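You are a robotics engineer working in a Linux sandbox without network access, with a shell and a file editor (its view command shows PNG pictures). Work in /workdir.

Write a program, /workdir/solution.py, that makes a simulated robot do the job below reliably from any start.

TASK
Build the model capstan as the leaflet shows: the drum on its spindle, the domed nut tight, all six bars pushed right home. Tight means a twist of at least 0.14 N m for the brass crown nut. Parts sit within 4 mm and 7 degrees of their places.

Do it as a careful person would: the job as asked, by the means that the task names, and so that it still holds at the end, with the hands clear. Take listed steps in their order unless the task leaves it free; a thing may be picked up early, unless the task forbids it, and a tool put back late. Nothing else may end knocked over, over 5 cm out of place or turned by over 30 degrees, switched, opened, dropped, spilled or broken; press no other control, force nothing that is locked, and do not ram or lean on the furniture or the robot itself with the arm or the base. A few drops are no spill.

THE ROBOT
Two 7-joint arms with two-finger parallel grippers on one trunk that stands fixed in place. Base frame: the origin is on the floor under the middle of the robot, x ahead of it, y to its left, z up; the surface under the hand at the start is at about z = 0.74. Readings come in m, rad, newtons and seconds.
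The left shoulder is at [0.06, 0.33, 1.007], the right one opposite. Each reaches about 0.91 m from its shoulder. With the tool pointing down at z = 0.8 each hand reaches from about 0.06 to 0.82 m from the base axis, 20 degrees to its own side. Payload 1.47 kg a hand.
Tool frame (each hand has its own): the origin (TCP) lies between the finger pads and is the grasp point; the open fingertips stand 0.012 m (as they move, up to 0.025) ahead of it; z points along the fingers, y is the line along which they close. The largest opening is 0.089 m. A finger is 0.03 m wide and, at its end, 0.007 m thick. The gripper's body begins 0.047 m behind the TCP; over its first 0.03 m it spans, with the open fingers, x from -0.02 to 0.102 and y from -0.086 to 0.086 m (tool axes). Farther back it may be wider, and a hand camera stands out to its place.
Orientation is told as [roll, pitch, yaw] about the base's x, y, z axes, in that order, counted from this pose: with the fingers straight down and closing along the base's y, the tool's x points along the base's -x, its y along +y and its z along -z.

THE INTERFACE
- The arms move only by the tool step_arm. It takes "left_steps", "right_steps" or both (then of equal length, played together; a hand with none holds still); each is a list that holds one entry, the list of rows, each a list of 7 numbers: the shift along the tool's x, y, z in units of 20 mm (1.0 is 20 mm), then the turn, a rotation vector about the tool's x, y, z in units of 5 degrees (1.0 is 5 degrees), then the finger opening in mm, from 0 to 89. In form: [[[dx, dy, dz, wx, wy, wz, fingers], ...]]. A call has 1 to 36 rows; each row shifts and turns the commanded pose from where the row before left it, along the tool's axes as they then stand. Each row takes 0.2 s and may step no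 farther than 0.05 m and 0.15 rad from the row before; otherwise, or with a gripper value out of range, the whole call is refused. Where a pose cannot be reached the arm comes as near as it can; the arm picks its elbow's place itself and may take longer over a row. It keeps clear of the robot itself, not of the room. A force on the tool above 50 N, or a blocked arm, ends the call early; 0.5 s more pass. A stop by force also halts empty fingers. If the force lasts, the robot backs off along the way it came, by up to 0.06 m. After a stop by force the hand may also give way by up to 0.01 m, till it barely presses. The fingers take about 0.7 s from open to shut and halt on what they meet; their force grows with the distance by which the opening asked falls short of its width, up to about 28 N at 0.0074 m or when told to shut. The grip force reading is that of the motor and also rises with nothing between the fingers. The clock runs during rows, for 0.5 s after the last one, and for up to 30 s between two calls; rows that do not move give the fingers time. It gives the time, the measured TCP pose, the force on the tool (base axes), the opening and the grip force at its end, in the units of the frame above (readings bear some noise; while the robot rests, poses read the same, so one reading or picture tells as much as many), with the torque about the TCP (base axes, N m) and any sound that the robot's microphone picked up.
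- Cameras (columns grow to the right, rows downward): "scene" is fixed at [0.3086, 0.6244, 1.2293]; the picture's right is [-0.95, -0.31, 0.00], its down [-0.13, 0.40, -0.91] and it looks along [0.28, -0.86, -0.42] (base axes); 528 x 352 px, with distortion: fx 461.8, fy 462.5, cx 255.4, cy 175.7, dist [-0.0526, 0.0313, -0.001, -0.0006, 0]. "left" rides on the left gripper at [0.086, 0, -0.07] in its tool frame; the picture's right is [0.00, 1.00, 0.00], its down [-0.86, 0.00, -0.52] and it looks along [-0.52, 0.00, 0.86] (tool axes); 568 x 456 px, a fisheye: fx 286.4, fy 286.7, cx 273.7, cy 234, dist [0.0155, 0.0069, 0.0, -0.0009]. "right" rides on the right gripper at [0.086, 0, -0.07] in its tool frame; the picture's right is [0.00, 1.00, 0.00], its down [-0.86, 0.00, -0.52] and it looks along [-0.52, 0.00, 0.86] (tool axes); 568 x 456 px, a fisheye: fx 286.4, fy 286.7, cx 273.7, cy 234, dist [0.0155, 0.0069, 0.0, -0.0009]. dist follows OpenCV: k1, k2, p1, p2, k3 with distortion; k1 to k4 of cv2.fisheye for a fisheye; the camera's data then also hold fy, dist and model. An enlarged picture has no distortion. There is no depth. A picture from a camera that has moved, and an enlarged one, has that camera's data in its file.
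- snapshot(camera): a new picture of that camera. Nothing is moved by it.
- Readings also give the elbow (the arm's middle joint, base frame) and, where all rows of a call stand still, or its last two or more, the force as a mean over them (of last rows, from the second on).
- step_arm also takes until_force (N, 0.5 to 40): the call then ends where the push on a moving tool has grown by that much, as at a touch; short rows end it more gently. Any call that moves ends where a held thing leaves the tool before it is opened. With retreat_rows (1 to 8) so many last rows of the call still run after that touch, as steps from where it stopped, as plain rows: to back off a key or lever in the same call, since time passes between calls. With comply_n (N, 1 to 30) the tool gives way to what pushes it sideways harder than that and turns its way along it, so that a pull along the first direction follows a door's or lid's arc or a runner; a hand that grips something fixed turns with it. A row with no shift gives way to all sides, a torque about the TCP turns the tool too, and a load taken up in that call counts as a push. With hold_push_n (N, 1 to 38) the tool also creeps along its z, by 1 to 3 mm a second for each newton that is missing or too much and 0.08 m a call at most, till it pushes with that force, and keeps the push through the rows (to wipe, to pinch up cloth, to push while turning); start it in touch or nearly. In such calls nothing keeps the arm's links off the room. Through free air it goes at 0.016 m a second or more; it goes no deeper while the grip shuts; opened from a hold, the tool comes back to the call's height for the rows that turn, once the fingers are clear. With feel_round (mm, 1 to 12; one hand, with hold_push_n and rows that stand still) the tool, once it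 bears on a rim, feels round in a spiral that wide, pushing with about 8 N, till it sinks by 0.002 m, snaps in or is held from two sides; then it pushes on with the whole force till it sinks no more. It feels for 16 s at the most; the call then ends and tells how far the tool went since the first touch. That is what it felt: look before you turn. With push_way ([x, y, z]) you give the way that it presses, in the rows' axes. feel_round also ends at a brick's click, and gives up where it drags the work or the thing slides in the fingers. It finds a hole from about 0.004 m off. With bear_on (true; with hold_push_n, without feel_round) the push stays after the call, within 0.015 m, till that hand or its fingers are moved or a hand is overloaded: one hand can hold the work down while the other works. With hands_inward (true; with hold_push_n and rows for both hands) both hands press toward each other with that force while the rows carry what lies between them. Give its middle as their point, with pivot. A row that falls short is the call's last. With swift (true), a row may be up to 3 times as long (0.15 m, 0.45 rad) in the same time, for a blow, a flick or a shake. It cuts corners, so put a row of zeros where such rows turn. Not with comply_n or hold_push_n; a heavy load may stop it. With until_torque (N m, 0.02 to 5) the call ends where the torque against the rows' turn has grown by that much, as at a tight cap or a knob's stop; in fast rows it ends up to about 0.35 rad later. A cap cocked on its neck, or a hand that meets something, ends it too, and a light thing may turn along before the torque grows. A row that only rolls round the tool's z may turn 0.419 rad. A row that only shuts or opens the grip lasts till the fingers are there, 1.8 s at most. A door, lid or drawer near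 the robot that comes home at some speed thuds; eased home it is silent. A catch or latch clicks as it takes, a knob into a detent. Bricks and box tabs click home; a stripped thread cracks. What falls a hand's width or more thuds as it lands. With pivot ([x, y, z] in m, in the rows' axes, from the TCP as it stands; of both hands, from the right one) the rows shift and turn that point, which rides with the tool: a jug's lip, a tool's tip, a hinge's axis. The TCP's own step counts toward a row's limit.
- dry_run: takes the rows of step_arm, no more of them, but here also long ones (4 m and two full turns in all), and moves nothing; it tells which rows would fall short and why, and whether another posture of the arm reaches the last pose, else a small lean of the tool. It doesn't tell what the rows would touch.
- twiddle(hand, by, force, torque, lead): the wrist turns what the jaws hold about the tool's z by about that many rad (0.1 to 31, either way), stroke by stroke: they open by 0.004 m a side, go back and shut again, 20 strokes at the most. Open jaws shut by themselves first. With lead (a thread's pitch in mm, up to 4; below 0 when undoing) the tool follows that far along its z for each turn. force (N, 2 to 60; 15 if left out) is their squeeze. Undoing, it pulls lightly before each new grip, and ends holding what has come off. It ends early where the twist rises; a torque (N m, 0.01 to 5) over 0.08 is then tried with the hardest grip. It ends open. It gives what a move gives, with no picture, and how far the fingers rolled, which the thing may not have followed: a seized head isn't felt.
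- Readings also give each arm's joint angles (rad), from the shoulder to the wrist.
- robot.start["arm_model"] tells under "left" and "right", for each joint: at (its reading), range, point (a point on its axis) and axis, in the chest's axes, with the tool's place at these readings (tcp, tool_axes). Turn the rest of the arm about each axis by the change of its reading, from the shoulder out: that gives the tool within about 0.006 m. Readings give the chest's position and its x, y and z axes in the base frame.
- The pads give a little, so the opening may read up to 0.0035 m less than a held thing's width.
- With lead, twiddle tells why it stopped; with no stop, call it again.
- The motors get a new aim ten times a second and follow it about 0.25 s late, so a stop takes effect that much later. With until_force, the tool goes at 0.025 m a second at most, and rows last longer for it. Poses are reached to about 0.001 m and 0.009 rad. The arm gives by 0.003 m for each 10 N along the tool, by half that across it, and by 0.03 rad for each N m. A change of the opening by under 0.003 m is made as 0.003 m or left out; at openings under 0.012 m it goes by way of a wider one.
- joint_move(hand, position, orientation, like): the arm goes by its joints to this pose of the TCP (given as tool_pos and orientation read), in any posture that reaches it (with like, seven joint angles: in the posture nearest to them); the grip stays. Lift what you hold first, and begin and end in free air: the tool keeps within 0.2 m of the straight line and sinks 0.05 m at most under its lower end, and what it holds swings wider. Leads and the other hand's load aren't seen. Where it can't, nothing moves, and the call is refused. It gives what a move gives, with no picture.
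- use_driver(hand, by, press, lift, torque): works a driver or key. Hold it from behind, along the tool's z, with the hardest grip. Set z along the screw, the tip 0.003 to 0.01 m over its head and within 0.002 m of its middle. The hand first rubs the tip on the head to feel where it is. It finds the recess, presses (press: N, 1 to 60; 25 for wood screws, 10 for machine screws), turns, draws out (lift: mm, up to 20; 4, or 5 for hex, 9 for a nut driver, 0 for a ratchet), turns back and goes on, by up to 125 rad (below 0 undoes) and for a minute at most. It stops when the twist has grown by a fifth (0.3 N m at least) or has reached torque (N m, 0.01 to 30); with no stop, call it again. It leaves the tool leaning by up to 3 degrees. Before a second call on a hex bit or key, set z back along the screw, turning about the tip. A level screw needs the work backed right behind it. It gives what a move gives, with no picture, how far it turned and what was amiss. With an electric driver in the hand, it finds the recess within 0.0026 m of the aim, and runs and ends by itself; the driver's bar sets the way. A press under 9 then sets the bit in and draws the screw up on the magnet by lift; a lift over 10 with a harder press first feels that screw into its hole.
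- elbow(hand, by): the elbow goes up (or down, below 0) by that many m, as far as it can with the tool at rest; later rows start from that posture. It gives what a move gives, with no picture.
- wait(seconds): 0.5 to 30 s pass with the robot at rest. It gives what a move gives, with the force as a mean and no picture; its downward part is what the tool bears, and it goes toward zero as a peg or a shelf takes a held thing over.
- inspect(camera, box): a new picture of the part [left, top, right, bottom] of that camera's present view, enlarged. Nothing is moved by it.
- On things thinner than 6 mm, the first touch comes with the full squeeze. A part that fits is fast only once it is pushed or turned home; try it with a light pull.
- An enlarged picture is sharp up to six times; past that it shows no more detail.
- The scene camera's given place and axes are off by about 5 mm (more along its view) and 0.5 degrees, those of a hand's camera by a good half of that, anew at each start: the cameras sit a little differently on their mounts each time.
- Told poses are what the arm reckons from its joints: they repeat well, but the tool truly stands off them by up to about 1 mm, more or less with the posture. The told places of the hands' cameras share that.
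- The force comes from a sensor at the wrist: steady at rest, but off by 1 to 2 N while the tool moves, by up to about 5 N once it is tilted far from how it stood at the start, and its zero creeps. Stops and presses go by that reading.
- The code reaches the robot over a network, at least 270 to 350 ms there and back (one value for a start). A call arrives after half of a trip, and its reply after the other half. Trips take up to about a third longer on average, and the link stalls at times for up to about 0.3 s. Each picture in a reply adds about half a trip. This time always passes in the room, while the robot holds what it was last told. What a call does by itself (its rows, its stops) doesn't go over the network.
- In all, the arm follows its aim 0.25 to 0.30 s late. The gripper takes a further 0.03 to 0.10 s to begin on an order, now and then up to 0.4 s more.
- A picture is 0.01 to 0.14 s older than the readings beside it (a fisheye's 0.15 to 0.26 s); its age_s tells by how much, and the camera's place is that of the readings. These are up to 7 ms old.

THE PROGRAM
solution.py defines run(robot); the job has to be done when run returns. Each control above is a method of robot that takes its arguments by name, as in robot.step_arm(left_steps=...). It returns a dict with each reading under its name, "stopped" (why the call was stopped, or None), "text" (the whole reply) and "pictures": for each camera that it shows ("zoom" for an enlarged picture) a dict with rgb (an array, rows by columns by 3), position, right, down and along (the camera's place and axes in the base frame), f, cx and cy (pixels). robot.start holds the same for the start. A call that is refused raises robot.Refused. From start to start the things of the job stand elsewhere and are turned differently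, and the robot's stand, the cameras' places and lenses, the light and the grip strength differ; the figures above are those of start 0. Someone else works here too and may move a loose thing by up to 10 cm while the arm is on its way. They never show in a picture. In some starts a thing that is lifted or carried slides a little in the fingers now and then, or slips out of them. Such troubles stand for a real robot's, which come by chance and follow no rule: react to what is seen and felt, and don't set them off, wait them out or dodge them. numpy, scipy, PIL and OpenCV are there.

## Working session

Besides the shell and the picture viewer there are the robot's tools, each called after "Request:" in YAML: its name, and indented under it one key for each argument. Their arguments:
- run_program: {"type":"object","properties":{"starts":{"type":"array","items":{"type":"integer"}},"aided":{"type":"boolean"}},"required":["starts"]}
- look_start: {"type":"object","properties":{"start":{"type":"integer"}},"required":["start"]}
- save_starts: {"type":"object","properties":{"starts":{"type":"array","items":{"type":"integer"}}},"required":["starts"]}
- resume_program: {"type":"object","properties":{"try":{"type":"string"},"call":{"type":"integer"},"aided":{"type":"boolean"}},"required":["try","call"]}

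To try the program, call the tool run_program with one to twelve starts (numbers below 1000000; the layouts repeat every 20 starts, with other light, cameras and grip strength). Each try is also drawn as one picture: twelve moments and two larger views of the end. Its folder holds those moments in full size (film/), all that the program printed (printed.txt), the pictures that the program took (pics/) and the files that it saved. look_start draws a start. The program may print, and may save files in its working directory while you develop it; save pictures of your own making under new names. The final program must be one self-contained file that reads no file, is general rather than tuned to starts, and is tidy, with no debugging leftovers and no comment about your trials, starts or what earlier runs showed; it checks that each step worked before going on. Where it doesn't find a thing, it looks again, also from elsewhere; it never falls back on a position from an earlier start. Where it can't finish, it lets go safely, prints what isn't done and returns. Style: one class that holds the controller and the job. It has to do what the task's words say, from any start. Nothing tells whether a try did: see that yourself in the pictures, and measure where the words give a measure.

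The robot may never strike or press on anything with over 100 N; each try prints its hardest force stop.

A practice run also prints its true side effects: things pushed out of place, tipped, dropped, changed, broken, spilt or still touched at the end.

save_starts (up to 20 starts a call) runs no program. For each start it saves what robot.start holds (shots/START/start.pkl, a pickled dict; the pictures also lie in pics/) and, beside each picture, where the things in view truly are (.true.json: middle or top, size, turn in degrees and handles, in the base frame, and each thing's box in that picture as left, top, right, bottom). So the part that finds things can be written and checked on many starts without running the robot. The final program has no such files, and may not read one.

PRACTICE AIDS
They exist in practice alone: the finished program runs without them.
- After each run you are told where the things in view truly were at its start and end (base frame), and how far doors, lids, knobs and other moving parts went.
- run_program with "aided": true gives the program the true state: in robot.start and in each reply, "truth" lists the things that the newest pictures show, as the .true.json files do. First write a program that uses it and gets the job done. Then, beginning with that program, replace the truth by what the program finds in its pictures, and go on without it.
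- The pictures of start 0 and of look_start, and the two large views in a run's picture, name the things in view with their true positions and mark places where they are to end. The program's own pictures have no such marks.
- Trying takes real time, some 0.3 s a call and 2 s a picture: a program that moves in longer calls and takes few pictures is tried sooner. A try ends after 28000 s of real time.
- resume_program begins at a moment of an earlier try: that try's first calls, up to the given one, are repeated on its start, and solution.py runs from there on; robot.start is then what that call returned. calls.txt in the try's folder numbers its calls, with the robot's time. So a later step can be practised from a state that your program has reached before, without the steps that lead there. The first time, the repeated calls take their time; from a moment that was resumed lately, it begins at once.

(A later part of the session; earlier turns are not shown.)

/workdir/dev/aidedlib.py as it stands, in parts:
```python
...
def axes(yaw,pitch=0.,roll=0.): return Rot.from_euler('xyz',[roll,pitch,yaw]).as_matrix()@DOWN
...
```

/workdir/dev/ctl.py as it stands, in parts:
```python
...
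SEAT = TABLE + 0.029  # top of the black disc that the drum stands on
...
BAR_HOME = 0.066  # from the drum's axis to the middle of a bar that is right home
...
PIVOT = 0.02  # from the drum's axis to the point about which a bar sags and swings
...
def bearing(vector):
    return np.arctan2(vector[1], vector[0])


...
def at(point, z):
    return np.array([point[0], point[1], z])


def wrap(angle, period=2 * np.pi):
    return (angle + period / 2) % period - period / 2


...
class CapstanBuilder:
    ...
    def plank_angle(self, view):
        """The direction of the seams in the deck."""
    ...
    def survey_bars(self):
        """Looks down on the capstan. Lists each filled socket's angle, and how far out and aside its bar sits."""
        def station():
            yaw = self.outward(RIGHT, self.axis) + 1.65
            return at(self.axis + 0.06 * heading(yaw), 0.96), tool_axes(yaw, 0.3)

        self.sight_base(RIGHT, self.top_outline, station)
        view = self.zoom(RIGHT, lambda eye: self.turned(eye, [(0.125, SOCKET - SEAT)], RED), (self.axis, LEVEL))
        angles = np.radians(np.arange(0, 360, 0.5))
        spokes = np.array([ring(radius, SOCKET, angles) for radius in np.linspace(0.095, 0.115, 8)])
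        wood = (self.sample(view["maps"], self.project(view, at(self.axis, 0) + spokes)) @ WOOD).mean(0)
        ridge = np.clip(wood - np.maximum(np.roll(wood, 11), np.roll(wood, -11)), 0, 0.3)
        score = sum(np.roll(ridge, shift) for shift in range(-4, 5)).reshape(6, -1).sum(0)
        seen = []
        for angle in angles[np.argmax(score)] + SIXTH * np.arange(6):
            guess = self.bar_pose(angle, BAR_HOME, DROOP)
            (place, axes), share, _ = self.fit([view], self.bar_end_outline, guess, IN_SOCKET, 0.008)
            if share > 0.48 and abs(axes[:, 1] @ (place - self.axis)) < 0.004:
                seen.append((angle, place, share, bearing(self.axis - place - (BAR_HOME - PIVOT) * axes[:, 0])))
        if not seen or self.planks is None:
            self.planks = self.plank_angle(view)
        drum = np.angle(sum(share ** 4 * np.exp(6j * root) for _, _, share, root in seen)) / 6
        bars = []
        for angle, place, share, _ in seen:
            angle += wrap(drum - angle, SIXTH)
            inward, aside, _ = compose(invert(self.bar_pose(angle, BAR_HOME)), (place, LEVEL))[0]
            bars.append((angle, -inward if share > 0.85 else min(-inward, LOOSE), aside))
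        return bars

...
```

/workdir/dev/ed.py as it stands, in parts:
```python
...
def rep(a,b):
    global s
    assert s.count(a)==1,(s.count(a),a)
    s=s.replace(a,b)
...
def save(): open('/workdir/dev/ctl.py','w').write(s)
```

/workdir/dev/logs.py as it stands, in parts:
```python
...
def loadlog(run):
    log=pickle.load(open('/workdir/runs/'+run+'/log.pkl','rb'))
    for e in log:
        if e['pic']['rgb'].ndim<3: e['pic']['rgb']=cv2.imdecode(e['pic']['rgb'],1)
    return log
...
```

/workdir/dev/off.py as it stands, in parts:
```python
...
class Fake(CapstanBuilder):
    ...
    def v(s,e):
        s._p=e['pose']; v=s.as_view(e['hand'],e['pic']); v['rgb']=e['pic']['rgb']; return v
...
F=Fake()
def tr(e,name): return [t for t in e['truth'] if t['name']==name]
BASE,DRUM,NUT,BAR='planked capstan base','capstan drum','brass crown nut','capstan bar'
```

```bash
cd /workdir; sed -n 790,1090p dev/ctl.py
```

```text
            place, axes = compose(self.aim[hand], (-0.03 * UP, LEVEL))
            self.go(hand, (place, axes), self.reachable(hand, (at(place, max(place[2], CLEAR)), axes)))
        self.opening[hand] = 89

    def put_back(self, hand):
        """Sets what the hand holds down where it was picked up, and lets go."""
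        if hand in self.in_hand:
            place, axes = self.picked_at[hand]
            self.travel(hand, self.holding_at(hand, (place + 0.03 * UP, axes)))
            self.touch(hand, self.holding_at(hand, (place - 0.005 * UP, axes)), 3)
        self.let_go(hand)

    def lower_on_spindle(self, hand, yaw, seat, slack):
        """Lowers the held drum or nut over the spindle, feeling for the way. Returns whether it went on."""
        def over(z):
            return self.holding_at(hand, (at(self.axis, z), turn(yaw * UP)))

        self.settle(hand, over(SPINDLE_TIP + 0.01))
        for _ in range(8):
            place, axes = self.aim[hand]
            self.touch(hand, (at(place, over(seat - 0.008)[0][2]), axes), 5, 0.003)
            if self.held(hand)[0][2] < seat + slack:
                return True
            if place[2] - self.aim[hand][0][2] < 0.0015:
                self.follow(hand, [self.aim[hand]] * 5, hold_push_n=6, feel_round=3, push_way=(axes.T @ -UP).tolist())
        place, axes = self.aim[hand]
        self.go(hand, (at(place, over(SPINDLE_TIP + 0.02)[0][2]), axes))
        return False

    # ---------------------------------------------------------------- the job
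    # Each step looks at the model, returns True if its part is built, and else does what comes next.

    def mount_drum(self):
        self.axis = self.find(LEFT, "base", self.find_base)[0]
        if self.drum_is_seated():
            self.park(LEFT)
            return True
        drum = self.calibrate(LEFT, self.drum_outline, self.find(LEFT, "drum", self.find_drum))
        drum = self.close_up(LEFT, self.drum_outline, drum, STANDING, self.drum_grasp, 0.45)[1]
        self.pick(LEFT, drum, self.drum_grasp, 89, 2 * DRUM_RADIUS)

        def yaw():
            return self.outward(LEFT, self.axis) + 0.55

        def station():
            return self.holding_at(LEFT, (at(self.axis, SPINDLE_TIP + 0.022), turn(yaw() * UP)))

        for _ in range(4):
            self.sight_base(LEFT, self.disc_outline, station)
            self.sight_held(LEFT, (0.005, 0.001, 0.005, 0.01, 0.1, 0), 0.4, self.drum_outline)
            if self.lower_on_spindle(LEFT, yaw(), SEAT, 0.015):
                self.let_go(LEFT)
                return False
        raise RuntimeError("the drum does not go onto the spindle")

    def drum_is_seated(self):
        guess = self.axis, LEVEL
        view = self.zoom(LEFT, self.capstan_outline, guess)
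        return self.fit([view], self.capstan_outline, guess, STANDING_ROUGHLY)[1] > 0.55

    def draw_near(self, nut_on):
        """Slides the base toward the right shoulder if the upright hand would not reach over it."""
        if span(self.axis - SHOULDER[RIGHT]) < REACH + 0.004:
            return False
        top, width = (NUT_TIGHT + 0.025, NUT_WIDTH) if nut_on else (SEAT + DRUM_HEIGHT - 0.004, 2 * DRUM_RADIUS)

        def grasp():
            pitch = (span(self.axis - SHOULDER[RIGHT]) - REACH) / 0.2 + 0.1
            return at(self.axis, top), tool_axes(self.outward(RIGHT, self.axis) + 0.45, -pitch)

        self.sight_base(RIGHT, self.capstan_outline, lambda: compose(grasp(), (-0.07 * UP, LEVEL)))
        place, axes = grasp()
        self.grip(RIGHT, (place, axes), 89, width)
        pull = (REACH - 0.002 - span(self.axis - SHOULDER[RIGHT])) * heading(self.outward(RIGHT, self.axis))
        self.go(RIGHT, (place + pull, axes), step=0.004)
        self.axis = self.axis + pull
        self.let_go(RIGHT)
        return True

    def side_station(self):
        """A pose from which the fingers, even when shut, hide little of the drum."""
        yaw = self.outward(RIGHT, self.axis) + 1.4
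        return at(self.axis - 0.035 * heading(yaw) + 0.075 * heading(yaw + np.pi / 2), CLEAR), tool_axes(yaw)

    def top_station(self):
        """A pose from which the drum's top shows between the open fingers."""
        return at(self.axis, CLEAR + 0.01), tool_axes(self.outward(RIGHT, self.axis) + 1.2)

    def nut_height(self):
        """The height of the nut's underside on the spindle, or None if it is not there."""
        self.sight_base(RIGHT, self.capstan_outline, self.top_station)
        guess = at(self.axis, NUT_TIGHT + 0.003), LEVEL
        view = self.zoom(RIGHT, self.nut_outline, guess, 0.008)
        pose, share, _ = self.fit([view], self.dome_outline, guess, (0.0002, 0.0002, 0.005, 0, 0, 0), 0.008)
        return pose[0][2] if share > 0.16 else None

    def mount_nut(self):
        if RIGHT not in self.calibrated:
            self.sight_base(RIGHT, self.capstan_outline, self.top_station)
            self.draw_near(False)
            self.axis = self.calibrate(RIGHT, self.capstan_outline, (self.axis, LEVEL))[0]
        height = self.nut_height()
        if height is not None and self.nut_stopped and height < NUT_TIGHT + 0.0015:
            return True
        if self.draw_near(height is not None):
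            return False
        if height is None:
            self.place_nut()
        else:
            self.turn_nut(height)
        return False

    def place_nut(self):
        self.nut_stopped = False
        nut = self.find(RIGHT, "crown nut", self.find_nut)
        nut = self.close_up(RIGHT, self.nut_outline, nut, STANDING, self.nut_grasp, 0.5)[1]
        self.pick(RIGHT, nut, self.nut_grasp, 45, NUT_WIDTH)

        def yaw():
            return self.outward(RIGHT, self.axis) + 1.2

        def station():
            return self.holding_at(RIGHT, (at(self.axis, SPINDLE_TIP + 0.02), turn(yaw() * UP)))

        for _ in range(4):
            self.sight_base(RIGHT, self.capstan_outline, station)
            self.sight_held(RIGHT, (0.001, 0.001, 0.002, 0, 0, 0), 0.15, self.nut_outline)
            if self.lower_on_spindle(RIGHT, yaw(), SPINDLE_TIP - 0.004, 0.002):
                self.let_go(RIGHT)
                return
        raise RuntimeError("the nut does not go onto the thread")

    def turn_nut(self, height):
        """Runs the nut down; one that has jammed high up on the thread is first backed off."""
        pose = at(self.axis, height + 0.0265), tool_axes(self.outward(RIGHT, self.axis) + 1.2)
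        self.opening[RIGHT] = 45
        self.travel(RIGHT, compose(pose, (-0.03 * UP, LEVEL)))
        self.grip(RIGHT, pose, 45, NUT_WIDTH)
        way = -0.3 if self.nut_stopped else 1.0
        reply = self.read(self.robot.twiddle(hand=RIGHT, by=20 * way, lead=float(np.sign(way)), torque=NUT_TWIST))
        self.nut_stopped = way > 0 and "torque" in (reply["stopped"] or "")
        self.aim[RIGHT] = self.pose(RIGHT)
        self.let_go(RIGHT)

    def bar_pose(self, angle, radius, droop=0.0):
        """A bar that points at the drum's axis along heading(angle), with its middle this far out."""
        place = at(self.axis - radius * heading(angle), SOCKET - droop * (radius - PIVOT))
        return place, turn(angle * UP) @ turn([0, -droop, 0])

    def mount_bars(self):
        bars = self.survey_bars()
        taken = [angle for angle, _, _ in bars]
        if len(bars) == 6 and abs(wrap(taken[0] - self.planks, SIXTH)) < 0.1:
            return self.finish_bars(bars)
        if self.draw_near(True):
            return False
        first = self.outward(RIGHT, self.axis) + LEAST_SWING
        aligned = first + (self.planks - first) % SIXTH
        in_the_way = [angle for angle in taken if 0.1 < wrap(angle - first) < SIXTH + 0.12]
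        if len(bars) == 6:
            self.turn_drum(self.grip_mounted_bar(aligned + wrap(taken[0] - aligned, SIXTH)), aligned)
        elif in_the_way:
            self.turn_drum(self.grip_mounted_bar(in_the_way[0]), first)
        else:
            self.fetch_bar()
            self.turn_drum(self.insert_bar(taken), aligned if len(bars) == 5 else first)
        self.let_go(RIGHT)
        return False

    def finish_bars(self, bars):
        """Turning the drum shakes the bars in their sockets: sees to one that has crept out or aside."""
        crept = [angle for angle, out, _ in bars if out > (LOOSE if among(angle, self.pushed) else CREPT)]
        askew = [angle for angle, _, aside in bars if abs(aside) > ASKEW and not among(angle, self.straightened)]
        if crept:
            self.pushed.append(crept[0])
            self.straightened = []
            self.grip_mounted_bar(crept[0])
        elif askew:
            self.straightened.append(askew[0])
            self.straddle(RIGHT, self.hover_over_bar(askew[0], 0.082), 30)
            for opening in (21, 17, 1000 * BAR_WIDTH + 2.3, 30):
                self.fingers(RIGHT, opening)
        else:
            return True
        self.let_go(RIGHT)
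        return False

    def hover_over_bar(self, angle, radius):
        """Goes to just over a mounted bar, in line with its socket, and returns the pose that grips it there.

        Over the far bars the hand leans so that the wrist stays above the drum, within reach.
        """
        near = abs(wrap(angle - self.outward(RIGHT, self.axis))) < np.pi / 2
        axes = tool_axes(angle + np.pi) if near else tool_axes(angle, radius / WRIST)
        place = self.bar_pose(angle, radius, DROOP)[0]
        self.opening[RIGHT] = 30
        self.travel(RIGHT, (place - 0.045 * axes[:, 2], axes))
        return place - 0.015 * axes[:, 2], axes

    def grip_mounted_bar(self, angle):
        """Grips a bar in the drum and pushes it home. It is first eased back and lifted level, or it may jam."""
        self.grip(RIGHT, self.hover_over_bar(angle, BAR_HOME), 30, BAR_WIDTH)
        hold = compose(invert(self.bar_pose(angle, BAR_HOME, DROOP)), self.aim[RIGHT])
        self.go(RIGHT, compose(self.bar_pose(angle, BAR_HOME + 0.003), hold), step=0.002)
        self.push_home(angle)
        return angle

    def fetch_bar(self):
        bar = self.find(RIGHT, "next bar", self.find_bar)
        view, bar = self.close_up(RIGHT, self.bar_outline, bar, LYING, self.bar_grasp, 0.6)
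        if not self.has_ends(view, bar):
            raise RuntimeError("what looked like a bar is too long")
        self.pick(RIGHT, bar, self.bar_grasp, 26, BAR_WIDTH)

    def insert_bar(self, taken):
        """Pushes the held bar home in a free socket. Returns the angle at which it went in."""
        for lift in (0.0015, 0.0024, 0.0006, 0.0015, -0.0003, 0.0033):
            view = self.sight_base(RIGHT, self.capstan_outline, self.side_station)
            angle, plain = self.socket_angle(view, self.axis)
            last = self.outward(RIGHT, self.axis) + LEAST_SWING + SIXTH + 0.12
            angle = last - (last - angle) % SIXTH
            if plain < 0.3 or among(angle, taken):
                raise RuntimeError("no free socket faces the hand")

            def along(radius):
                place, axes = self.bar_pose(angle, radius)
                return self.holding_at(RIGHT, (place + lift * UP, axes))

            self.travel(RIGHT, along(0.122))
            self.sight_held(RIGHT, (0.005, 0.0005, 0.004, 0, 0.1, 0.005), 0.4, self.bar_end_outline, self.bar_tip_outline)
            self.settle(RIGHT, along(0.092))
            self.touch(RIGHT, along(BAR_HOME - 0.004), 3.5, 0.002)
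            if span(self.held(RIGHT)[0] - self.axis) < BAR_HOME + 0.003:
                self.axis = at(self.held(RIGHT)[0] + BAR_HOME * heading(angle), SEAT)
                del self.in_hand[RIGHT]
                return angle
            self.go(RIGHT, along(0.1), step=0.004)
        raise RuntimeError("the bar does not go into the socket")

    def push_home(self, angle):
        place, axes = self.aim[RIGHT]
        if not self.touch(RIGHT, (place + 0.02 * heading(angle), axes), 3.5, 0.001):
            raise RuntimeError("the bar met no stop in its socket")

    def turn_drum(self, angle, goal):
        """Turns the drum by the gripped bar, a little past the goal and back to take out the play."""
        sweep = wrap(goal - angle)
        place, axes = self.aim[RIGHT]
        arm = place - self.axis - 0.0007 * heading(angle)
        past = sweep + 0.04 * np.sign(sweep)
        steps = [*(past * (1 - np.cos(np.linspace(0, np.pi, 33))) / 2), (past + sweep) / 2, sweep, sweep]
        self.follow(RIGHT, [(self.axis + turn(step * UP) @ arm, turn(step * UP) @ axes) for step in steps])
        self.pushed, self.straightened = [], []
        self.push_home(angle + sweep)

    def attempt(self, hand, name, step, rounds):
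        """Repeats a step till it finds its part built, setting down what it holds after each mishap."""
        for _ in range(rounds):
            try:
                if step():
                    return True
            except (RuntimeError, self.robot.Refused) as problem:
                print(f"{name}: {problem}")
                self.recover(hand)
        return False

    def recover(self, hand):
        for action in (self.put_back, self.let_go):
            try:
                self.aim[hand] = self.pose(hand)
                action(hand)
                self.unwind(hand)
                return
            except (RuntimeError, self.robot.Refused) as problem:
                print(f"letting go: {problem}")

    def build(self):
        steps = [(RIGHT, "right arm ready", lambda: self.take_posture(RIGHT), 2),
                 (LEFT, "left arm ready", lambda: self.take_posture(LEFT), 2),
                 (LEFT, "drum on the spindle", self.mount_drum, 8),
                 (RIGHT, "nut tight", self.mount_nut, 14),
                 (RIGHT, "six bars home", self.mount_bars, 32)]
        while steps and self.attempt(*steps[0]):
            steps.pop(0)
        for hand in SHOULDER:
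            self.attempt(hand, "hand clear", lambda: self.park(hand) or True, 2)
        print("not done: " + ", ".join(step[1] for step in steps) if steps else "the capstan is built")


def run(robot):
    CapstanBuilder(robot).build()
```

```bash
cd /workdir; cat dev/wrap.py; echo ------; cat dev/drop.py; echo ------; cat dev/ed.py; echo -----; cat dev/mk.sh dev/ev.sh; echo -----; cat dev/off.py; echo ----; cat dev/show.py; ls runs
```

```text
# ------------------------------------------------------------------ development logging
import pickle, sys, time, traceback
NAMES = {'capstan_outline': ('planked capstan base', SEAT), 'disc_outline': ('planked capstan base', SEAT),
         'drum_outline': ('capstan drum', -0.038), 'nut_outline': ('brass crown nut', -0.008),
         'dome_outline': ('brass crown nut', -0.008), 'top_outline': ('capstan drum', SEAT), 'bar_outline': ('capstan bar', 0), 'bar_end_outline': ('capstan bar', 0)}
LIMIT = 4
class Logged(CapstanBuilder):
    def __init__(s, robot):
        s.log = []; s.events = []; s.T = None; s.depth = 0
        for h in SHOULDER:
            if h not in robot.start.get('pictures', {}): robot.start.setdefault('pictures', {})[h] = robot.snapshot(camera=h)['pictures'][h]
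        super().__init__(robot)
    def ev(s, *a):
        s.events.append('%6.1f ' % s.now['clock'] + ' '.join(str(x) for x in a))
    def read(s, r):
        super().read(r)
        if 'truth' in r and r.get('pictures'): s.T = r['truth']
        odd = [l for l in r['text'].split('\n') if not l.startswith(('clock', 'left_', 'right_', 'chest')) and 'joints allow' not in l and not r.get('pictures')]
        if odd:
            h = 'right' if 'right' in r['text'].split('clock')[0] or 'left' not in ' '.join(odd) else 'left'
            s.ev('>', sys._getframe(2).f_code.co_name, ' / '.join(l.replace('the force on the tool changed by as much as was asked; the commanded pose now', '')[:110].split('  l')[0] for l in odd), s.now[h + '_tool_pos'], s.now[h + '_force'])
        return r
    def as_view(s, hand, pic):
        v = super().as_view(hand, pic); p = dict(pic); p['rgb'] = cv2.imencode('.jpg', pic['rgb'], [1, 97, cv2.IMWRITE_JPEG_SAMPLING_FACTOR, cv2.IMWRITE_JPEG_SAMPLING_FACTOR_444])[1]
        v['n'] = len(s.log)
        s.log.append(dict(tag=sys._getframe(2).f_code.co_name + ('W' if 'dist' in pic else ''), hand=hand, pic=p, pose=s.pose(hand), width=s.now[hand + '_width'],
                          joints=s.now[hand + '_joint angles'], elbow=s.now[hand + '_elbow'], truth=s.T, clock=s.now['clock'], error=s.mount_error[hand].copy(), fits=[]))
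        return v
    def fit(s, views, outline, pose, spread, *a):
        p, q, e = super().fit(views, outline, pose, spread, *a); name = 'bar_outline' if isinstance(outline, tuple) and len(outline) > 1 else (outline[0] if isinstance(outline, tuple) else outline).__name__; who = sys._getframe(1).f_code.co_name; err = ''
        if s.T and name in NAMES:
            ts = [t for t in s.T if t['name'] == NAMES[name][0]]; z = NAMES[name][1]
            if ts:
                t = min(ts, key=lambda t: np.linalg.norm(t['centre'] - p[0])); c = np.array(t['centre']); c = at(c, z) if z > 0 else c + z * UP
                err = 'err %s tilt %s/%.1f' % ((views[0]['tool'][1].T @ (p[0] - c) * 1000).round(1), t['tilt'], np.degrees(np.arccos(min(1, abs(p[1][2, 2])))))
        s.log[views[-1]['n']]['fits'].append((name, pose, p, q, spread))
        if who != 'find_bar' and (who != 'survey_bars' or 0.3 < q < 0.9):
            s.ev('#%d' % views[-1]['n'], who, name[:-8], 'q%.2f' % q, p[0].round(4), err, (e * 1000).round(1) if len(a) > 1 else '')
        return p, q, e
    def shine(s, view, nut):
        x = super().shine(view, nut)
        if view['fisheye'] is None: s.ev('shine %.2f' % x)
        return x
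    def socket_angle(s, view, axis):
        a, q = super().socket_angle(view, axis); t = [t for t in s.T or [] if t['name'] == 'capstan drum']
        s.ev('socket q%.2f' % q, 'err %.1f' % np.degrees(wrap(a - np.radians(t[0]['yaw']), SIXTH)) if t else ''); return a, q
    def survey_bars(s):
        b = super().survey_bars(); o = s.outward(RIGHT, s.axis)
        s.ev('BARS', ' '.join('%d:%.1f/%.1f' % (round(np.degrees(wrap(a - o))), r * 1000, l * 1000) for a, r, l in b), 'J', s.now['right_joint angles'][2], 'planks %.0f' % np.degrees(s.planks), ('derr %.1f perr %.1f' % (np.degrees(wrap(b[0][0] - np.radians(s.tr('capstan drum')['yaw']), SIXTH)), np.degrees(wrap(s.planks - np.radians(s.tr('planked capstan base')['yaw']), np.pi)))) if b and s.T else ''); return b
    def unwind(s, hand):
        j = s.now[hand + '_joint angles']; r = super().unwind(hand)
        if r: s.ev('UNWOUND', hand, j)
        return r
    def tr(s, n): return [t for t in s.T if t['name'] == n][0]
    def push_home(s, a):
        p = s.pose(RIGHT)[0]; super().push_home(a); s.ev('pushed %.1f' % (np.linalg.norm(s.pose(RIGHT)[0] - p) * 1000))
    def sight_held(s, hand, *a):
        old = s.in_hand[hand]; super().sight_held(hand, *a); new = s.in_hand[hand]
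        s.ev('held', (new[0] * 1000).round(1), 'slid', ((new[0] - old[0]) * 1000).round(1), np.degrees(turn_between(old[1], new[1])).round(1))
    def recover(s, hand):
        s.ev('PROBLEM', sys.exc_info()[1], [f.name for f in traceback.extract_tb(sys.exc_info()[2])][1:], s.now[hand + '_tool_pos'], s.now[hand + '_orientation'], s.now[hand + '_joint angles'], s.now['text'][:300].split('clock')[0]); super().recover(hand)
        s.depth += 1
        if s.depth >= LIMIT: raise KeyboardInterrupt
def run(robot):
    j = Logged(robot)
    try: j.build()
    except KeyboardInterrupt: print('dev limit')
    finally:
        pickle.dump(j.log, open('log.pkl', 'wb')); open('events.txt', 'w').write('\n'.join(j.events) + '\n')
------

# ------------------------------------------------------------------ practice drops
LIMIT = 14
class Dropper(Logged):
    cutting = False
    def travel(s, hand, pose):
        if hand in s.in_hand and sys._getframe(1).f_code.co_name == 'sight_base':
            w = s.now[hand + '_width']; name = 'capstan drum' if w > 0.04 else 'brass crown nut' if w > 0.018 else 'capstan bar'
            if DROPS.get(name, 0) > 0 and s.skip.setdefault(name, int(s.rng.integers(SKIP.get(name, 1)))) <= 0:
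                DROPS[name] -= 1; s.cutting = name
            elif name in s.skip: s.skip[name] -= 1
        super().travel(hand, pose)
    def follow(s, hand, poses, **feel):
        if not s.cutting: return super().follow(hand, poses, **feel)
        name, s.cutting = s.cutting, False
        way = np.cumsum([np.linalg.norm(b[0] - a[0]) for a, b in zip([s.aim[hand]] + poses, poses)])
        k = max(3, int(np.searchsorted(way, way[-1] * s.rng.uniform(*WHERE))))
        first = max(0, k - 30)
        if first: super().follow(hand, poses[:first])
        rows = []; wide = 1000 * s.now[hand + '_width'] + 6
        for i, pose in enumerate((poses + poses[-1:] * 6)[first:k + 4]):
            shift, spin = compose(invert(s.aim[hand]), pose); s.aim[hand] = pose
            rows.append([*(shift / 0.02).tolist(), *(np.degrees(turn_between(LEVEL, spin)) / 5).tolist(), wide if i + first >= k - 1 else 0.0])
        s.read(s.robot.step_arm(**{hand + '_steps': [rows]})); s.aim[hand] = s.pose(hand); where = s.held(hand)[0]; del s.in_hand[hand]
        s.read(s.robot.wait(seconds=3)); s.fingers(hand, 0)
        T = []
        for c in ('scene', hand):
            r = s.robot.snapshot(camera=c); T += [t for t in r.get('truth', []) if t['name'] == name and (name != 'capstan bar' or abs(t['centre'][2] - 0.757) > 0.0015 and abs(t['centre'][2] - 0.83) > 0.0015)]
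        t = T[0] if T else None
        line = 'DROP %s from %s (%.3f off axis) -> %s' % (name, where.round(3), span(where - s.axis), t and (t['centre'], 'tilt', t['tilt'], 'moved %.3f axis %.3f' % (span(t['centre'] - where), span(t['centre'] - s.axis))))
        s.ev(line); print(line)
        if STOP and (not t or (t['tilt'] > 5 or t['centre'][2] > {'capstan drum': 0.78, 'brass crown nut': 0.75, 'capstan bar': 0.76}[name]) or DROPS[name] == 0 and sum(DROPS.values()) == 0): raise KeyboardInterrupt
        raise RuntimeError('dropped on purpose')
def run(robot):
    j = Dropper(robot); j.skip = {}; j.rng = np.random.default_rng(int(robot.start['pictures']['left']['rgb'].sum()) + SEED)
    try: j.build()
    except KeyboardInterrupt: print('dev limit')
    finally:
        pickle.dump(j.log, open('log.pkl', 'wb')); open('events.txt', 'w').write('\n'.join(j.events) + '\n')
------
s=open('/workdir/dev/ctl.py').read()
def rep(a,b):
    global s
    assert s.count(a)==1,(s.count(a),a)
    s=s.replace(a,b)
def cut(a,b,new):
    global s
    i=s.index(a); j=s.index(b,i); s=s[:i]+new+s[j:]
def save(): open('/workdir/dev/ctl.py','w').write(s)
-----
#!/bin/bash
cd /workdir; cat dev/ctl.py dev/wrap.py $1 > solution.py; python -m pyflakes dev/ctl.py 2>/dev/null; python -c "import solution"
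#!/bin/bash
# compact event view
grep -v "find_nut nut q0.[0-4]" /workdir/runs/$1/events.txt | sed -E 's/stopped in row ([0-9]+) \((left|right) hand\):[ a-z]*/r\1 /; s/ tilt 0\/0.0//; s/ +/ /g; s/\[ /[/g' | cut -c1-${2:-150}
-----
from ctl import *
from data import shots
from logs import *
import time
class Fake(CapstanBuilder):
    def __init__(s): s.mount_error={h:np.zeros(6) for h in SHOULDER}
    def pose(s,h): return s._p
    def v(s,e):
        s._p=e['pose']; v=s.as_view(e['hand'],e['pic']); v['rgb']=e['pic']['rgb']; return v
    def draw(s,v,outline,pose,g=0.7):
        im=np.ascontiguousarray((255*(v['rgb'][...,::-1]/255.)**g).astype(np.uint8)); a,uv,n,w=s.lay(v,outline,pose)
        if len(a)==0: return im
        off,wt=s.nearest_edges(v,uv,n,w,3)
        for p,o,k in zip(uv,off,wt): cv2.circle(im,tuple(np.int32(p*16)),20,(0,255,0) if k>.3 and abs(o)<2 else (255,0,255),-1,cv2.LINE_AA,4)
        return im
F=Fake()
def tr(e,name): return [t for t in e['truth'] if t['name']==name]
BASE,DRUM,NUT,BAR='planked capstan base','capstan drum','brass crown nut','capstan bar'
----
import sys
from off import *
# python show.py RUN cols scale n n n ... ; n+ draws fits
log=loadlog(sys.argv[1]); cols=int(sys.argv[2]); sc=float(sys.argv[3]); ims=[];lab=[]
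for t in sys.argv[4:]:
    e=log[int(t.rstrip('+'))]
    if t.endswith('+') and e['fits']:
        F.mount_error[e['hand']]=e['error']; v=F.v(e); name,g,p,q,_=max(e['fits'],key=lambda f:f[3])
        ims.append(F.draw(v,getattr(F,name),p)); lab.append('%s %s q%.2f'%(t,e['tag'],q))
    else:
        ims.append(bgr(e['pic']['rgb'])); lab.append(t+' '+e['tag'])
mont(ims,'/workdir/dev/a.png',cols,sc,lab)
002_start1
003_start0
004_start0
005_start0
006_start0
007_start0
008_start0
009_start19
010_start19
011_start16
011_start19
011_start5
012_start16
013_start16
014_start0
014_start10
014_start3
014_start7
015_start0
016_start0
016_start2
017_start0
017_start2
017_start9
018_start0
018_start13
018_start14
018_start2
018_start7
018_start9
019_start1
019_start10
019_start11
019_start12
019_start15
019_start17
019_start19
019_start3
019_start4
019_start5
019_start6
019_start8
020_start120
020_start121
020_start122
020_start123
020_start124
020_start126
020_start127
020_start129
020_start133
020_start134
020_start136
020_start139
021_start123
022_start121
023_start121
024_start123
025_start121
025_start123
025_start125
025_start127
025_start129
025_start130
025_start132
025_start133
025_start134
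025_start136
025_start138
025_start139
026_start201
026_start208
026_start215
027_start215
028_start215
029_start138
030_start138
031_start0
031_start1
031_start2
031_start3
031_start4
031_start5
031_start6
031_start7
032_start10
032_start11
032_start12
032_start13
032_start8
032_start9
033_start14
033_start15
033_start16
033_start17
033_start18
033_start19
```

```bash
cd /workdir/dev; python - <<'E'
from ed import *
rep("""                seen.append((angle, place, share, bearing(self.axis - place - (BAR_HOME - PIVOT) * axes[:, 0])))
""","""                seen.append((angle, place, axes[:, 0], share))
""")
rep("""        drum = np.angle(sum(share ** 4 * np.exp(6j * root) for _, _, share, root in seen)) / 6
        bars = []
        for angle, place, share, _ in seen:
""","""        lever = BAR_HOME - PIVOT if len(seen) == 6 else 0  # the bars' roots tell best, but only as a mean
        drum = np.angle(sum(share ** 4 * np.exp(6j * bearing(self.axis - place - lever * along))
                            for _, place, along, share in seen)) / 6
        bars = []
        for angle, place, _, share in seen:
""")
save()
E
for s in 0 1 2 3 4 5 6 7; do grep DROP ../runs/031_start$s/events.txt | cut -c1-200; done; ls ../runs/031_start0 ../runs/031_start0/pics | head -60; cat logs.py mont.py | head -60
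```

```text
  41.6 DROP capstan drum from [0.551 0.104 0.875] (0.166 off axis) -> ([0.552, 0.104, 0.778], 'tilt', 0, 'moved 0.001 axis 0.166')
  75.5 DROP capstan drum from [0.552 0.104 0.874] (0.162 off axis) -> ([0.553, 0.106, 0.778], 'tilt', 0, 'moved 0.002 axis 0.164')
 110.1 DROP capstan drum from [0.532 0.107 0.88 ] (0.160 off axis) -> ([0.623, 0.116, 0.768], 'tilt', 88, 'moved 0.092 axis 0.203')
  45.6 DROP capstan drum from [0.664 0.158 0.881] (0.206 off axis) -> ([0.645, 0.201, 0.768], 'tilt', 88, 'moved 0.047 axis 0.251')
  49.6 DROP capstan drum from [ 0.639 -0.025  0.877] (0.001 off axis) -> ([0.681, 0.203, 0.768], 'tilt', 88, 'moved 0.232 axis 0.231')
  42.5 DROP capstan drum from [0.468 0.184 0.849] (0.227 off axis) -> ([0.472, 0.188, 0.778], 'tilt', 0, 'moved 0.006 axis 0.230')
  74.5 DROP capstan drum from [ 0.547 -0.032  0.879] (0.001 off axis) -> ([0.387, 1.135, 0.028], 'tilt', 88, 'moved 1.177 axis 1.177')
  40.4 DROP capstan drum from [0.655 0.088 0.881] (0.212 off axis) -> ([0.664, 0.09, 0.778], 'tilt', 0, 'moved 0.009 axis 0.215')
  67.7 DROP capstan drum from [0.664 0.09  0.875] (0.213 off axis) -> ([0.663, 0.09, 0.778], 'tilt', 0, 'moved 0.001 axis 0.213')
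  92.9 DROP capstan drum from [0.663 0.09  0.875] (0.212 off axis) -> ([0.659, 0.084, 0.778], 'tilt', 0, 'moved 0.007 axis 0.207')
 122.4 DROP capstan drum from [ 0.645 -0.046  0.88 ] (0.076 off axis) -> ([0.702, 0.041, 0.768], 'tilt', 88, 'moved 0.104 axis 0.173')
  44.1 DROP capstan drum from [0.445 0.025 0.881] (0.018 off axis) -> ([0.445, 0.196, 0.768], 'tilt', 88, 'moved 0.171 axis 0.172')
  66.6 DROP capstan drum from [ 0.574 -0.077  0.88 ] (0.061 off axis) -> ([0.5, -0.096, 0.768], 'tilt', 88, 'moved 0.076 axis 0.136')
  45.0 DROP capstan drum from [0.521 0.079 0.88 ] (0.104 off axis) -> ([0.693, 0.198, 0.783], 'tilt', 121, 'moved 0.209 axis 0.234')
../runs/031_start0:
calls.txt
events.txt
film
film.png
log.pkl
pics
printed.txt
solution.py

../runs/031_start0/pics:
000_left.json
000_left.png
000_right.json
000_right.png
000_scene.json
000_scene.png
003_left.json
003_left.png
004_zoom.json
004_zoom.png
005_zoom.json
005_zoom.png
007_left.json
007_left.png
008_zoom.json
008_zoom.png
010_zoom.json
010_zoom.png
013_zoom.json
013_zoom.png
015_zoom.json
015_zoom.png
018_zoom.json
018_zoom.png
031_scene.json
031_scene.png
032_left.json
032_left.png
034_left.json
034_left.png
035_zoom.json
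035_zoom.png
036_zoom.json
036_zoom.png
039_left.json
039_left.png
040_zoom.json
040_zoom.png
041_zoom.json
041_zoom.png
042_left.json
042_left.png
043_zoom.json
043_zoom.png
046_zoom.json
046_zoom.png
059_scene.json
059_scene.png
060_left.json
import pickle,cv2,numpy as np,sys
sys.path.insert(0,'/workdir/dev')
from mont import mont
def loadlog(run):
    log=pickle.load(open('/workdir/runs/'+run+'/log.pkl','rb'))
    for e in log:
        if e['pic']['rgb'].ndim<3: e['pic']['rgb']=cv2.imdecode(e['pic']['rgb'],1)
    return log
def bgr(im): return np.ascontiguousarray(im[...,::-1])
if __name__=='__main__':
    log=loadlog(sys.argv[1]); cols=int(sys.argv[2]); sc=float(sys.argv[3]); ims=[];lab=[]
    for t in sys.argv[4:]:
        n,_,k=t.partition(':'); e=[e for e in log if e['tag']==n][int(k or 0)]
        ims.append(bgr(e['pic']['rgb'])); lab.append(t)
    mont(ims,'/workdir/dev/a.png',cols,sc,lab)
import sys,cv2,numpy as np
def mont(files,out,cols=3,scale=1.0,labels=None):
    ims=[cv2.imread(f) if isinstance(f,str) else f for f in files]
    h=max(i.shape[0] for i in ims); w=max(i.shape[1] for i in ims)
    rows=(len(ims)+cols-1)//cols
    M=np.zeros((rows*h,cols*w,3),np.uint8)
    for k,i in enumerate(ims):
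        i=i.copy()
        if labels: cv2.putText(i,str(labels[k]),(5,18),0,0.6,(0,255,0),2)
        M[k//cols*h:k//cols*h+i.shape[0],k%cols*w:k%cols*w+i.shape[1]]=i
    if scale!=1: M=cv2.resize(M,None,fx=scale,fy=scale,interpolation=cv2.INTER_AREA if scale<1 else cv2.INTER_CUBIC)
    cv2.imwrite(out,M)
if __name__=='__main__':
    mont(sys.argv[4:],sys.argv[1],int(sys.argv[2]),float(sys.argv[3]),[f.split('/')[-1][:-4] for f in sys.argv[4:]])
```

View /workdir/start0/pics/000_left.png

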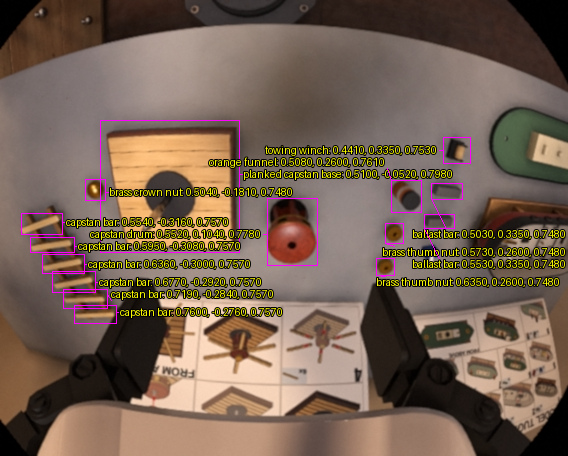

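```bash
cd /workdir/dev; f=""; for s in 0 1 2 4 5 6; do f="$f $(ls ../runs/031_start$s/pics/*_left.png | tail -1)"; done; echo $f; python mont.py a.png 3 1 $f; for s in 0 1 2 4 5 6; do tail -4 ../runs/031_start$s/calls.txt | cut -c1-120; done
```

```text
../runs/031_start0/pics/088_left.png ../runs/031_start1/pics/033_left.png ../runs/031_start2/pics/032_left.png ../runs/031_start4/pics/096_left.png ../runs/031_start5/pics/033_left.png ../runs/031_start6/pics/050_left.png
69 108.0 s wait
70 110.1 s step_arm
71 110.4 s snapshot
72 110.9 s snapshot
23 43.6 s wait
24 45.6 s step_arm
25 45.9 s snapshot
26 46.3 s snapshot
22 47.6 s wait
23 49.6 s step_arm
24 50.0 s snapshot
25 50.6 s snapshot
75 120.5 s wait
76 122.4 s step_arm
77 122.8 s snapshot
78 123.3 s snapshot
23 42.0 s wait
24 44.1 s step_arm
25 44.5 s snapshot
26 45.0 s snapshot
37 64.5 s wait
38 66.6 s step_arm
39 66.9 s snapshot
40 67.4 s snapshot
```

View /workdir/dev/a.png

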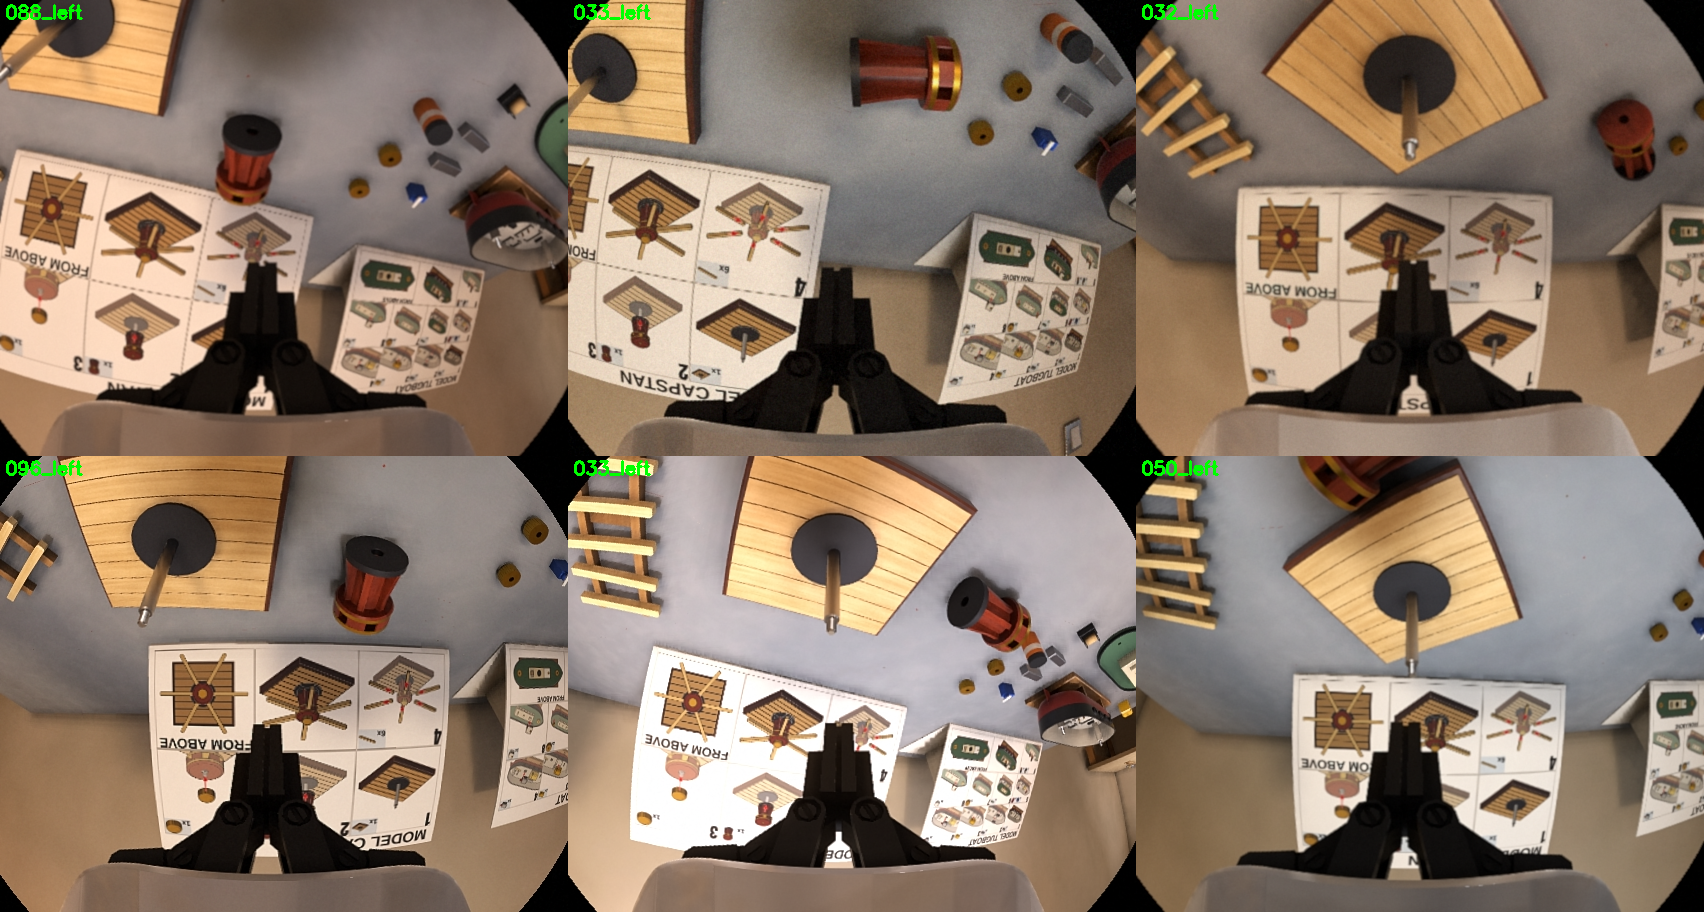

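```bash
cd /workdir/dev; cat data.py | head -30; cat ../runs/031_start0/pics/088_left.json; cat > d1.py <<'E'
from off import *
import json,glob
from PIL import Image
def load(f):
    j=json.load(open(f[:-4]+'.json')); j['rgb']=np.array(Image.open(f).convert('RGB')); return j
for s in (0,1):
    f=sorted(glob.glob('../runs/031_start%d/pics/*_left.png'%s))[-1]; print(load(f).keys())
E
python d1.py
```

```text
from vis import *; from logs import *
import json
def rpy2R(o): return Rotation.from_euler('xyz',o).as_matrix()@DOWN
def shots():
    for i in range(20):
        st=pickle.load(open(f'/workdir/shots/{i}/start.pkl','rb'))
        T={}
        for c in ('left','right','scene'):
            j=json.load(open(f'/workdir/shots/{i}/pics/000_{c}.true.json'))
            for t in (j['things'] if isinstance(j,dict) else j): T[(t['name'],tuple(t['centre']))]=t
        for h in ('left','right'):
            yield dict(tag='shot%d%s'%(i,h[0]),hand=h,pic=st['pictures'][h],pose=(np.array(st[h+'_tool_pos']),rpy2R(st[h+'_orientation'])),truth=list(T.values()),width=0.089)
def ortho(v,z,lo=(0.2,-0.56),hi=(0.86,0.34),res=0.002):
    X,Y=np.meshgrid(np.arange(lo[0],hi[0],res),np.arange(lo[1],hi[1],res),indexing='ij'); P=np.dstack([X,Y,0*X+z]); uv=project(v,P)
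    H,W=v['maps'].shape[:2]; ok=(uv.min(2)>1)&(uv[...,0]<W-2)&(uv[...,1]<H-2)
    return P,uv,ok
def grey(v):
    P,uv,ok=ortho(v,0.74,res=0.01); m=sample(v['maps'],uv)[ok]; return np.median(m[m[:,0]>np.median(m[:,0])],0)
{"position": [0.4284, 0.069, 0.9653], "right": [-0.3431, 0.9393, -0.004], "down": [0.4714, 0.1758, 0.8642], "along": [0.8125, 0.2946, -0.5031], "f": 286.4, "cx": 273.7, "cy": 234.0, "fy": 286.7, "dist": [0.0155, 0.0069, 0.0, -0.0009], "model": "fisheye", "age_s": 0.24}dict_keys(['position', 'right', 'down', 'along', 'f', 'cx', 'cy', 'fy', 'dist', 'model', 'age_s', 'rgb'])
dict_keys(['position', 'right', 'down', 'along', 'f', 'cx', 'cy', 'fy', 'dist', 'model', 'age_s', 'rgb'])
```

```bash
cd /workdir/dev; cat > p1.py <<'E'
from off import *
import glob,os
errs=[]
for run in sorted(glob.glob('../runs/019_*')+glob.glob('../runs/025_*')+glob.glob('../runs/020_*')+glob.glob('../runs/018_*')):
    try: log=loadlog(os.path.basename(run))
    except Exception as ex: continue
    out=[]
    for e in [e for e in log if e['pic'].get('model')=='fisheye' and e['truth'] and e['hand']=='left'][:3]:
        b=tr(e,BASE)
        if not b: continue
        F.axis=at(b[0]['centre'],SEAT)+np.array([0.003,-0.002,0]); v=F.v(e)
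        out.append(np.degrees(wrap(F.plank_angle(v)-np.radians(b[0]['yaw']),np.pi)))
    print(os.path.basename(run),np.round(out,1))
E
python p1.py
```

```text
018_start0 [6.3 6.5 1.5]
018_start13 [-5.3 -5.3 -8.8]
018_start14 [ 9.8 12.1  4.6]
018_start2 [-20.8 -21.8 -11.8]
018_start7 [-12.3 -11.3  -4.3]
018_start9 [14.3 16.6  2. ]
019_start1 [74.8 73.4 -1.1]
019_start10 [ 0.4  0.7 -1.1]
019_start11 [15.  16.7 -6.3]
019_start12 [ -9.4  -8.8 -44.1]
019_start15 [3.4 2.4 8.5]
019_start17 [66.7 67.7  4.3]
019_start19 [79.2 80.9  2.2]
019_start3 [ 0.  -0.3  3.1]
019_start4 [39.2 37.7 -0.3]
019_start5 [1.4 1.6 1.4]
019_start6 [-5.1 -5.1  2. ]
019_start8 [ 5.7 15.3  0.7]
020_start120 [5.8 5.2 4. ]
020_start121 [65.2 70.2 -2.1]
020_start122 [-24.6 -19.4  -6.6]
020_start123 [-0.4 -0.3  4. ]
020_start124 [60.1 59.7  0.4]
020_start126 [8.8 7.9 5.5]
020_start127 [-11.2 -10.2  -4.1]
020_start129 [17.9 16.2  1.9]
020_start133 [-5.5 -5.4 -0.3]
020_start134 [10.8  9.7  0.3]
020_start136 [-11.2 -12.3  -0.8]
020_start139 [75.1 74.3  2.9]
025_start121 [65.2 69.8 -2. ]
025_start123 [-0.4 -0.2  4.4]
025_start125 [1.3 1.4 3.6]
025_start127 [-11.2 -10.7 -30.6]
025_start129 [17.1 15.6  2. ]
025_start130 [-0.1 -0.1 -1.7]
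025_start132 [-11.2 -17.7  -2.8]
025_start133 [ -5.3  -4.4 -15.6]
025_start134 [10.5 11.1  0.7]
025_start136 [-11.2 -12.2  -0.2]
025_start138 [4.8 4.6 1.5]
025_start139 [74.2 74.   1.6]
```

```bash
cd /workdir/dev; cat > p2.py <<'E'
from off import *
import glob,os
for run in sorted(glob.glob('../runs/025_*')):
    log=loadlog(os.path.basename(run))
    out=[]
    for e in [e for e in log if e['tag']=='survey_bars' and e['truth']]:
        b=tr(e,BASE)
        if not b: continue
        F.mount_error['right']=e['error']
        F.axis=at(b[0]['centre'],SEAT); v=F.v(e)
        out.append(np.degrees(wrap(F.plank_angle(v)-np.radians(b[0]['yaw']),np.pi)))
    print(os.path.basename(run),np.round(out,1))
E
python p2.py; grep -l "find_base" ../runs/0{19,20,25}_*/events.txt | while read f; do n=$(grep -c "find_base" $f); [ $n -gt 4 ] && echo $f $n; done
```

```text
025_start121 [-0.1 -1.6 -1.5 -1.3 -4.3 -4.2 -2.4 -2.1 -1.2 -2.1]
025_start123 [1.1 2.  3.2 1.9 3.1 4.3 4.4 2.4 2.6 2.5 2.5 2.7 2.4]
025_start125 [-0.5 -1.2 -1.6  0.8 -0.4  0.   0.7  0.2  0.6  0.3  0.3]
025_start127 [ 0.   1.4 -2.3 -1.8  0.6 -2.  -0.6 -0.2 -0.5 -0.8]
025_start129 [0.8 2.9 3.  2.5 5.3 5.3 3.8 3.3 3.6 3.3 3.6]
025_start130 [0.8 1.9 1.4 0.6 0.7 1.4 1.6 0.7 0.4 1.1 0.7 0.6 1. ]
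025_start132 [0.3 2.7 1.4 1.1 3.6 2.4 2.8 3.2 2.8 2.9 1.9 2. ]
025_start133 [-0.1  1.7 -0.6 -0.6 -1.   0.6 -0.9 -0.5 -0.6 -0.5 -0.3 -0.5 -0.6 -0.4]
025_start134 [-0.3 -2.3 -1.1 -0.4 -4.1 -4.4 -2.   0.4]
025_start136 [1.1 4.4 3.7 3.3 6.4 6.2 7.1 6.5 6.6 6.9 6.5]
025_start138 [ 0.2 -0.6  1.7  0.9 -0.2  2.1  2.5  1.9  1.8  1.9  1.8  1.6  1.5  1.4]
025_start139 [-0.9 -2.9  0.7  0.8 -2.3  0.8  0.9  1.4  1.7  1.2]
../runs/019_start12/events.txt 5
../runs/019_start19/events.txt 5
../runs/020_start120/events.txt 5
../runs/020_start123/events.txt 128
../runs/020_start129/events.txt 23
../runs/020_start133/events.txt 23
../runs/020_start139/events.txt 23
../runs/025_start127/events.txt 5
../runs/025_start133/events.txt 5
```

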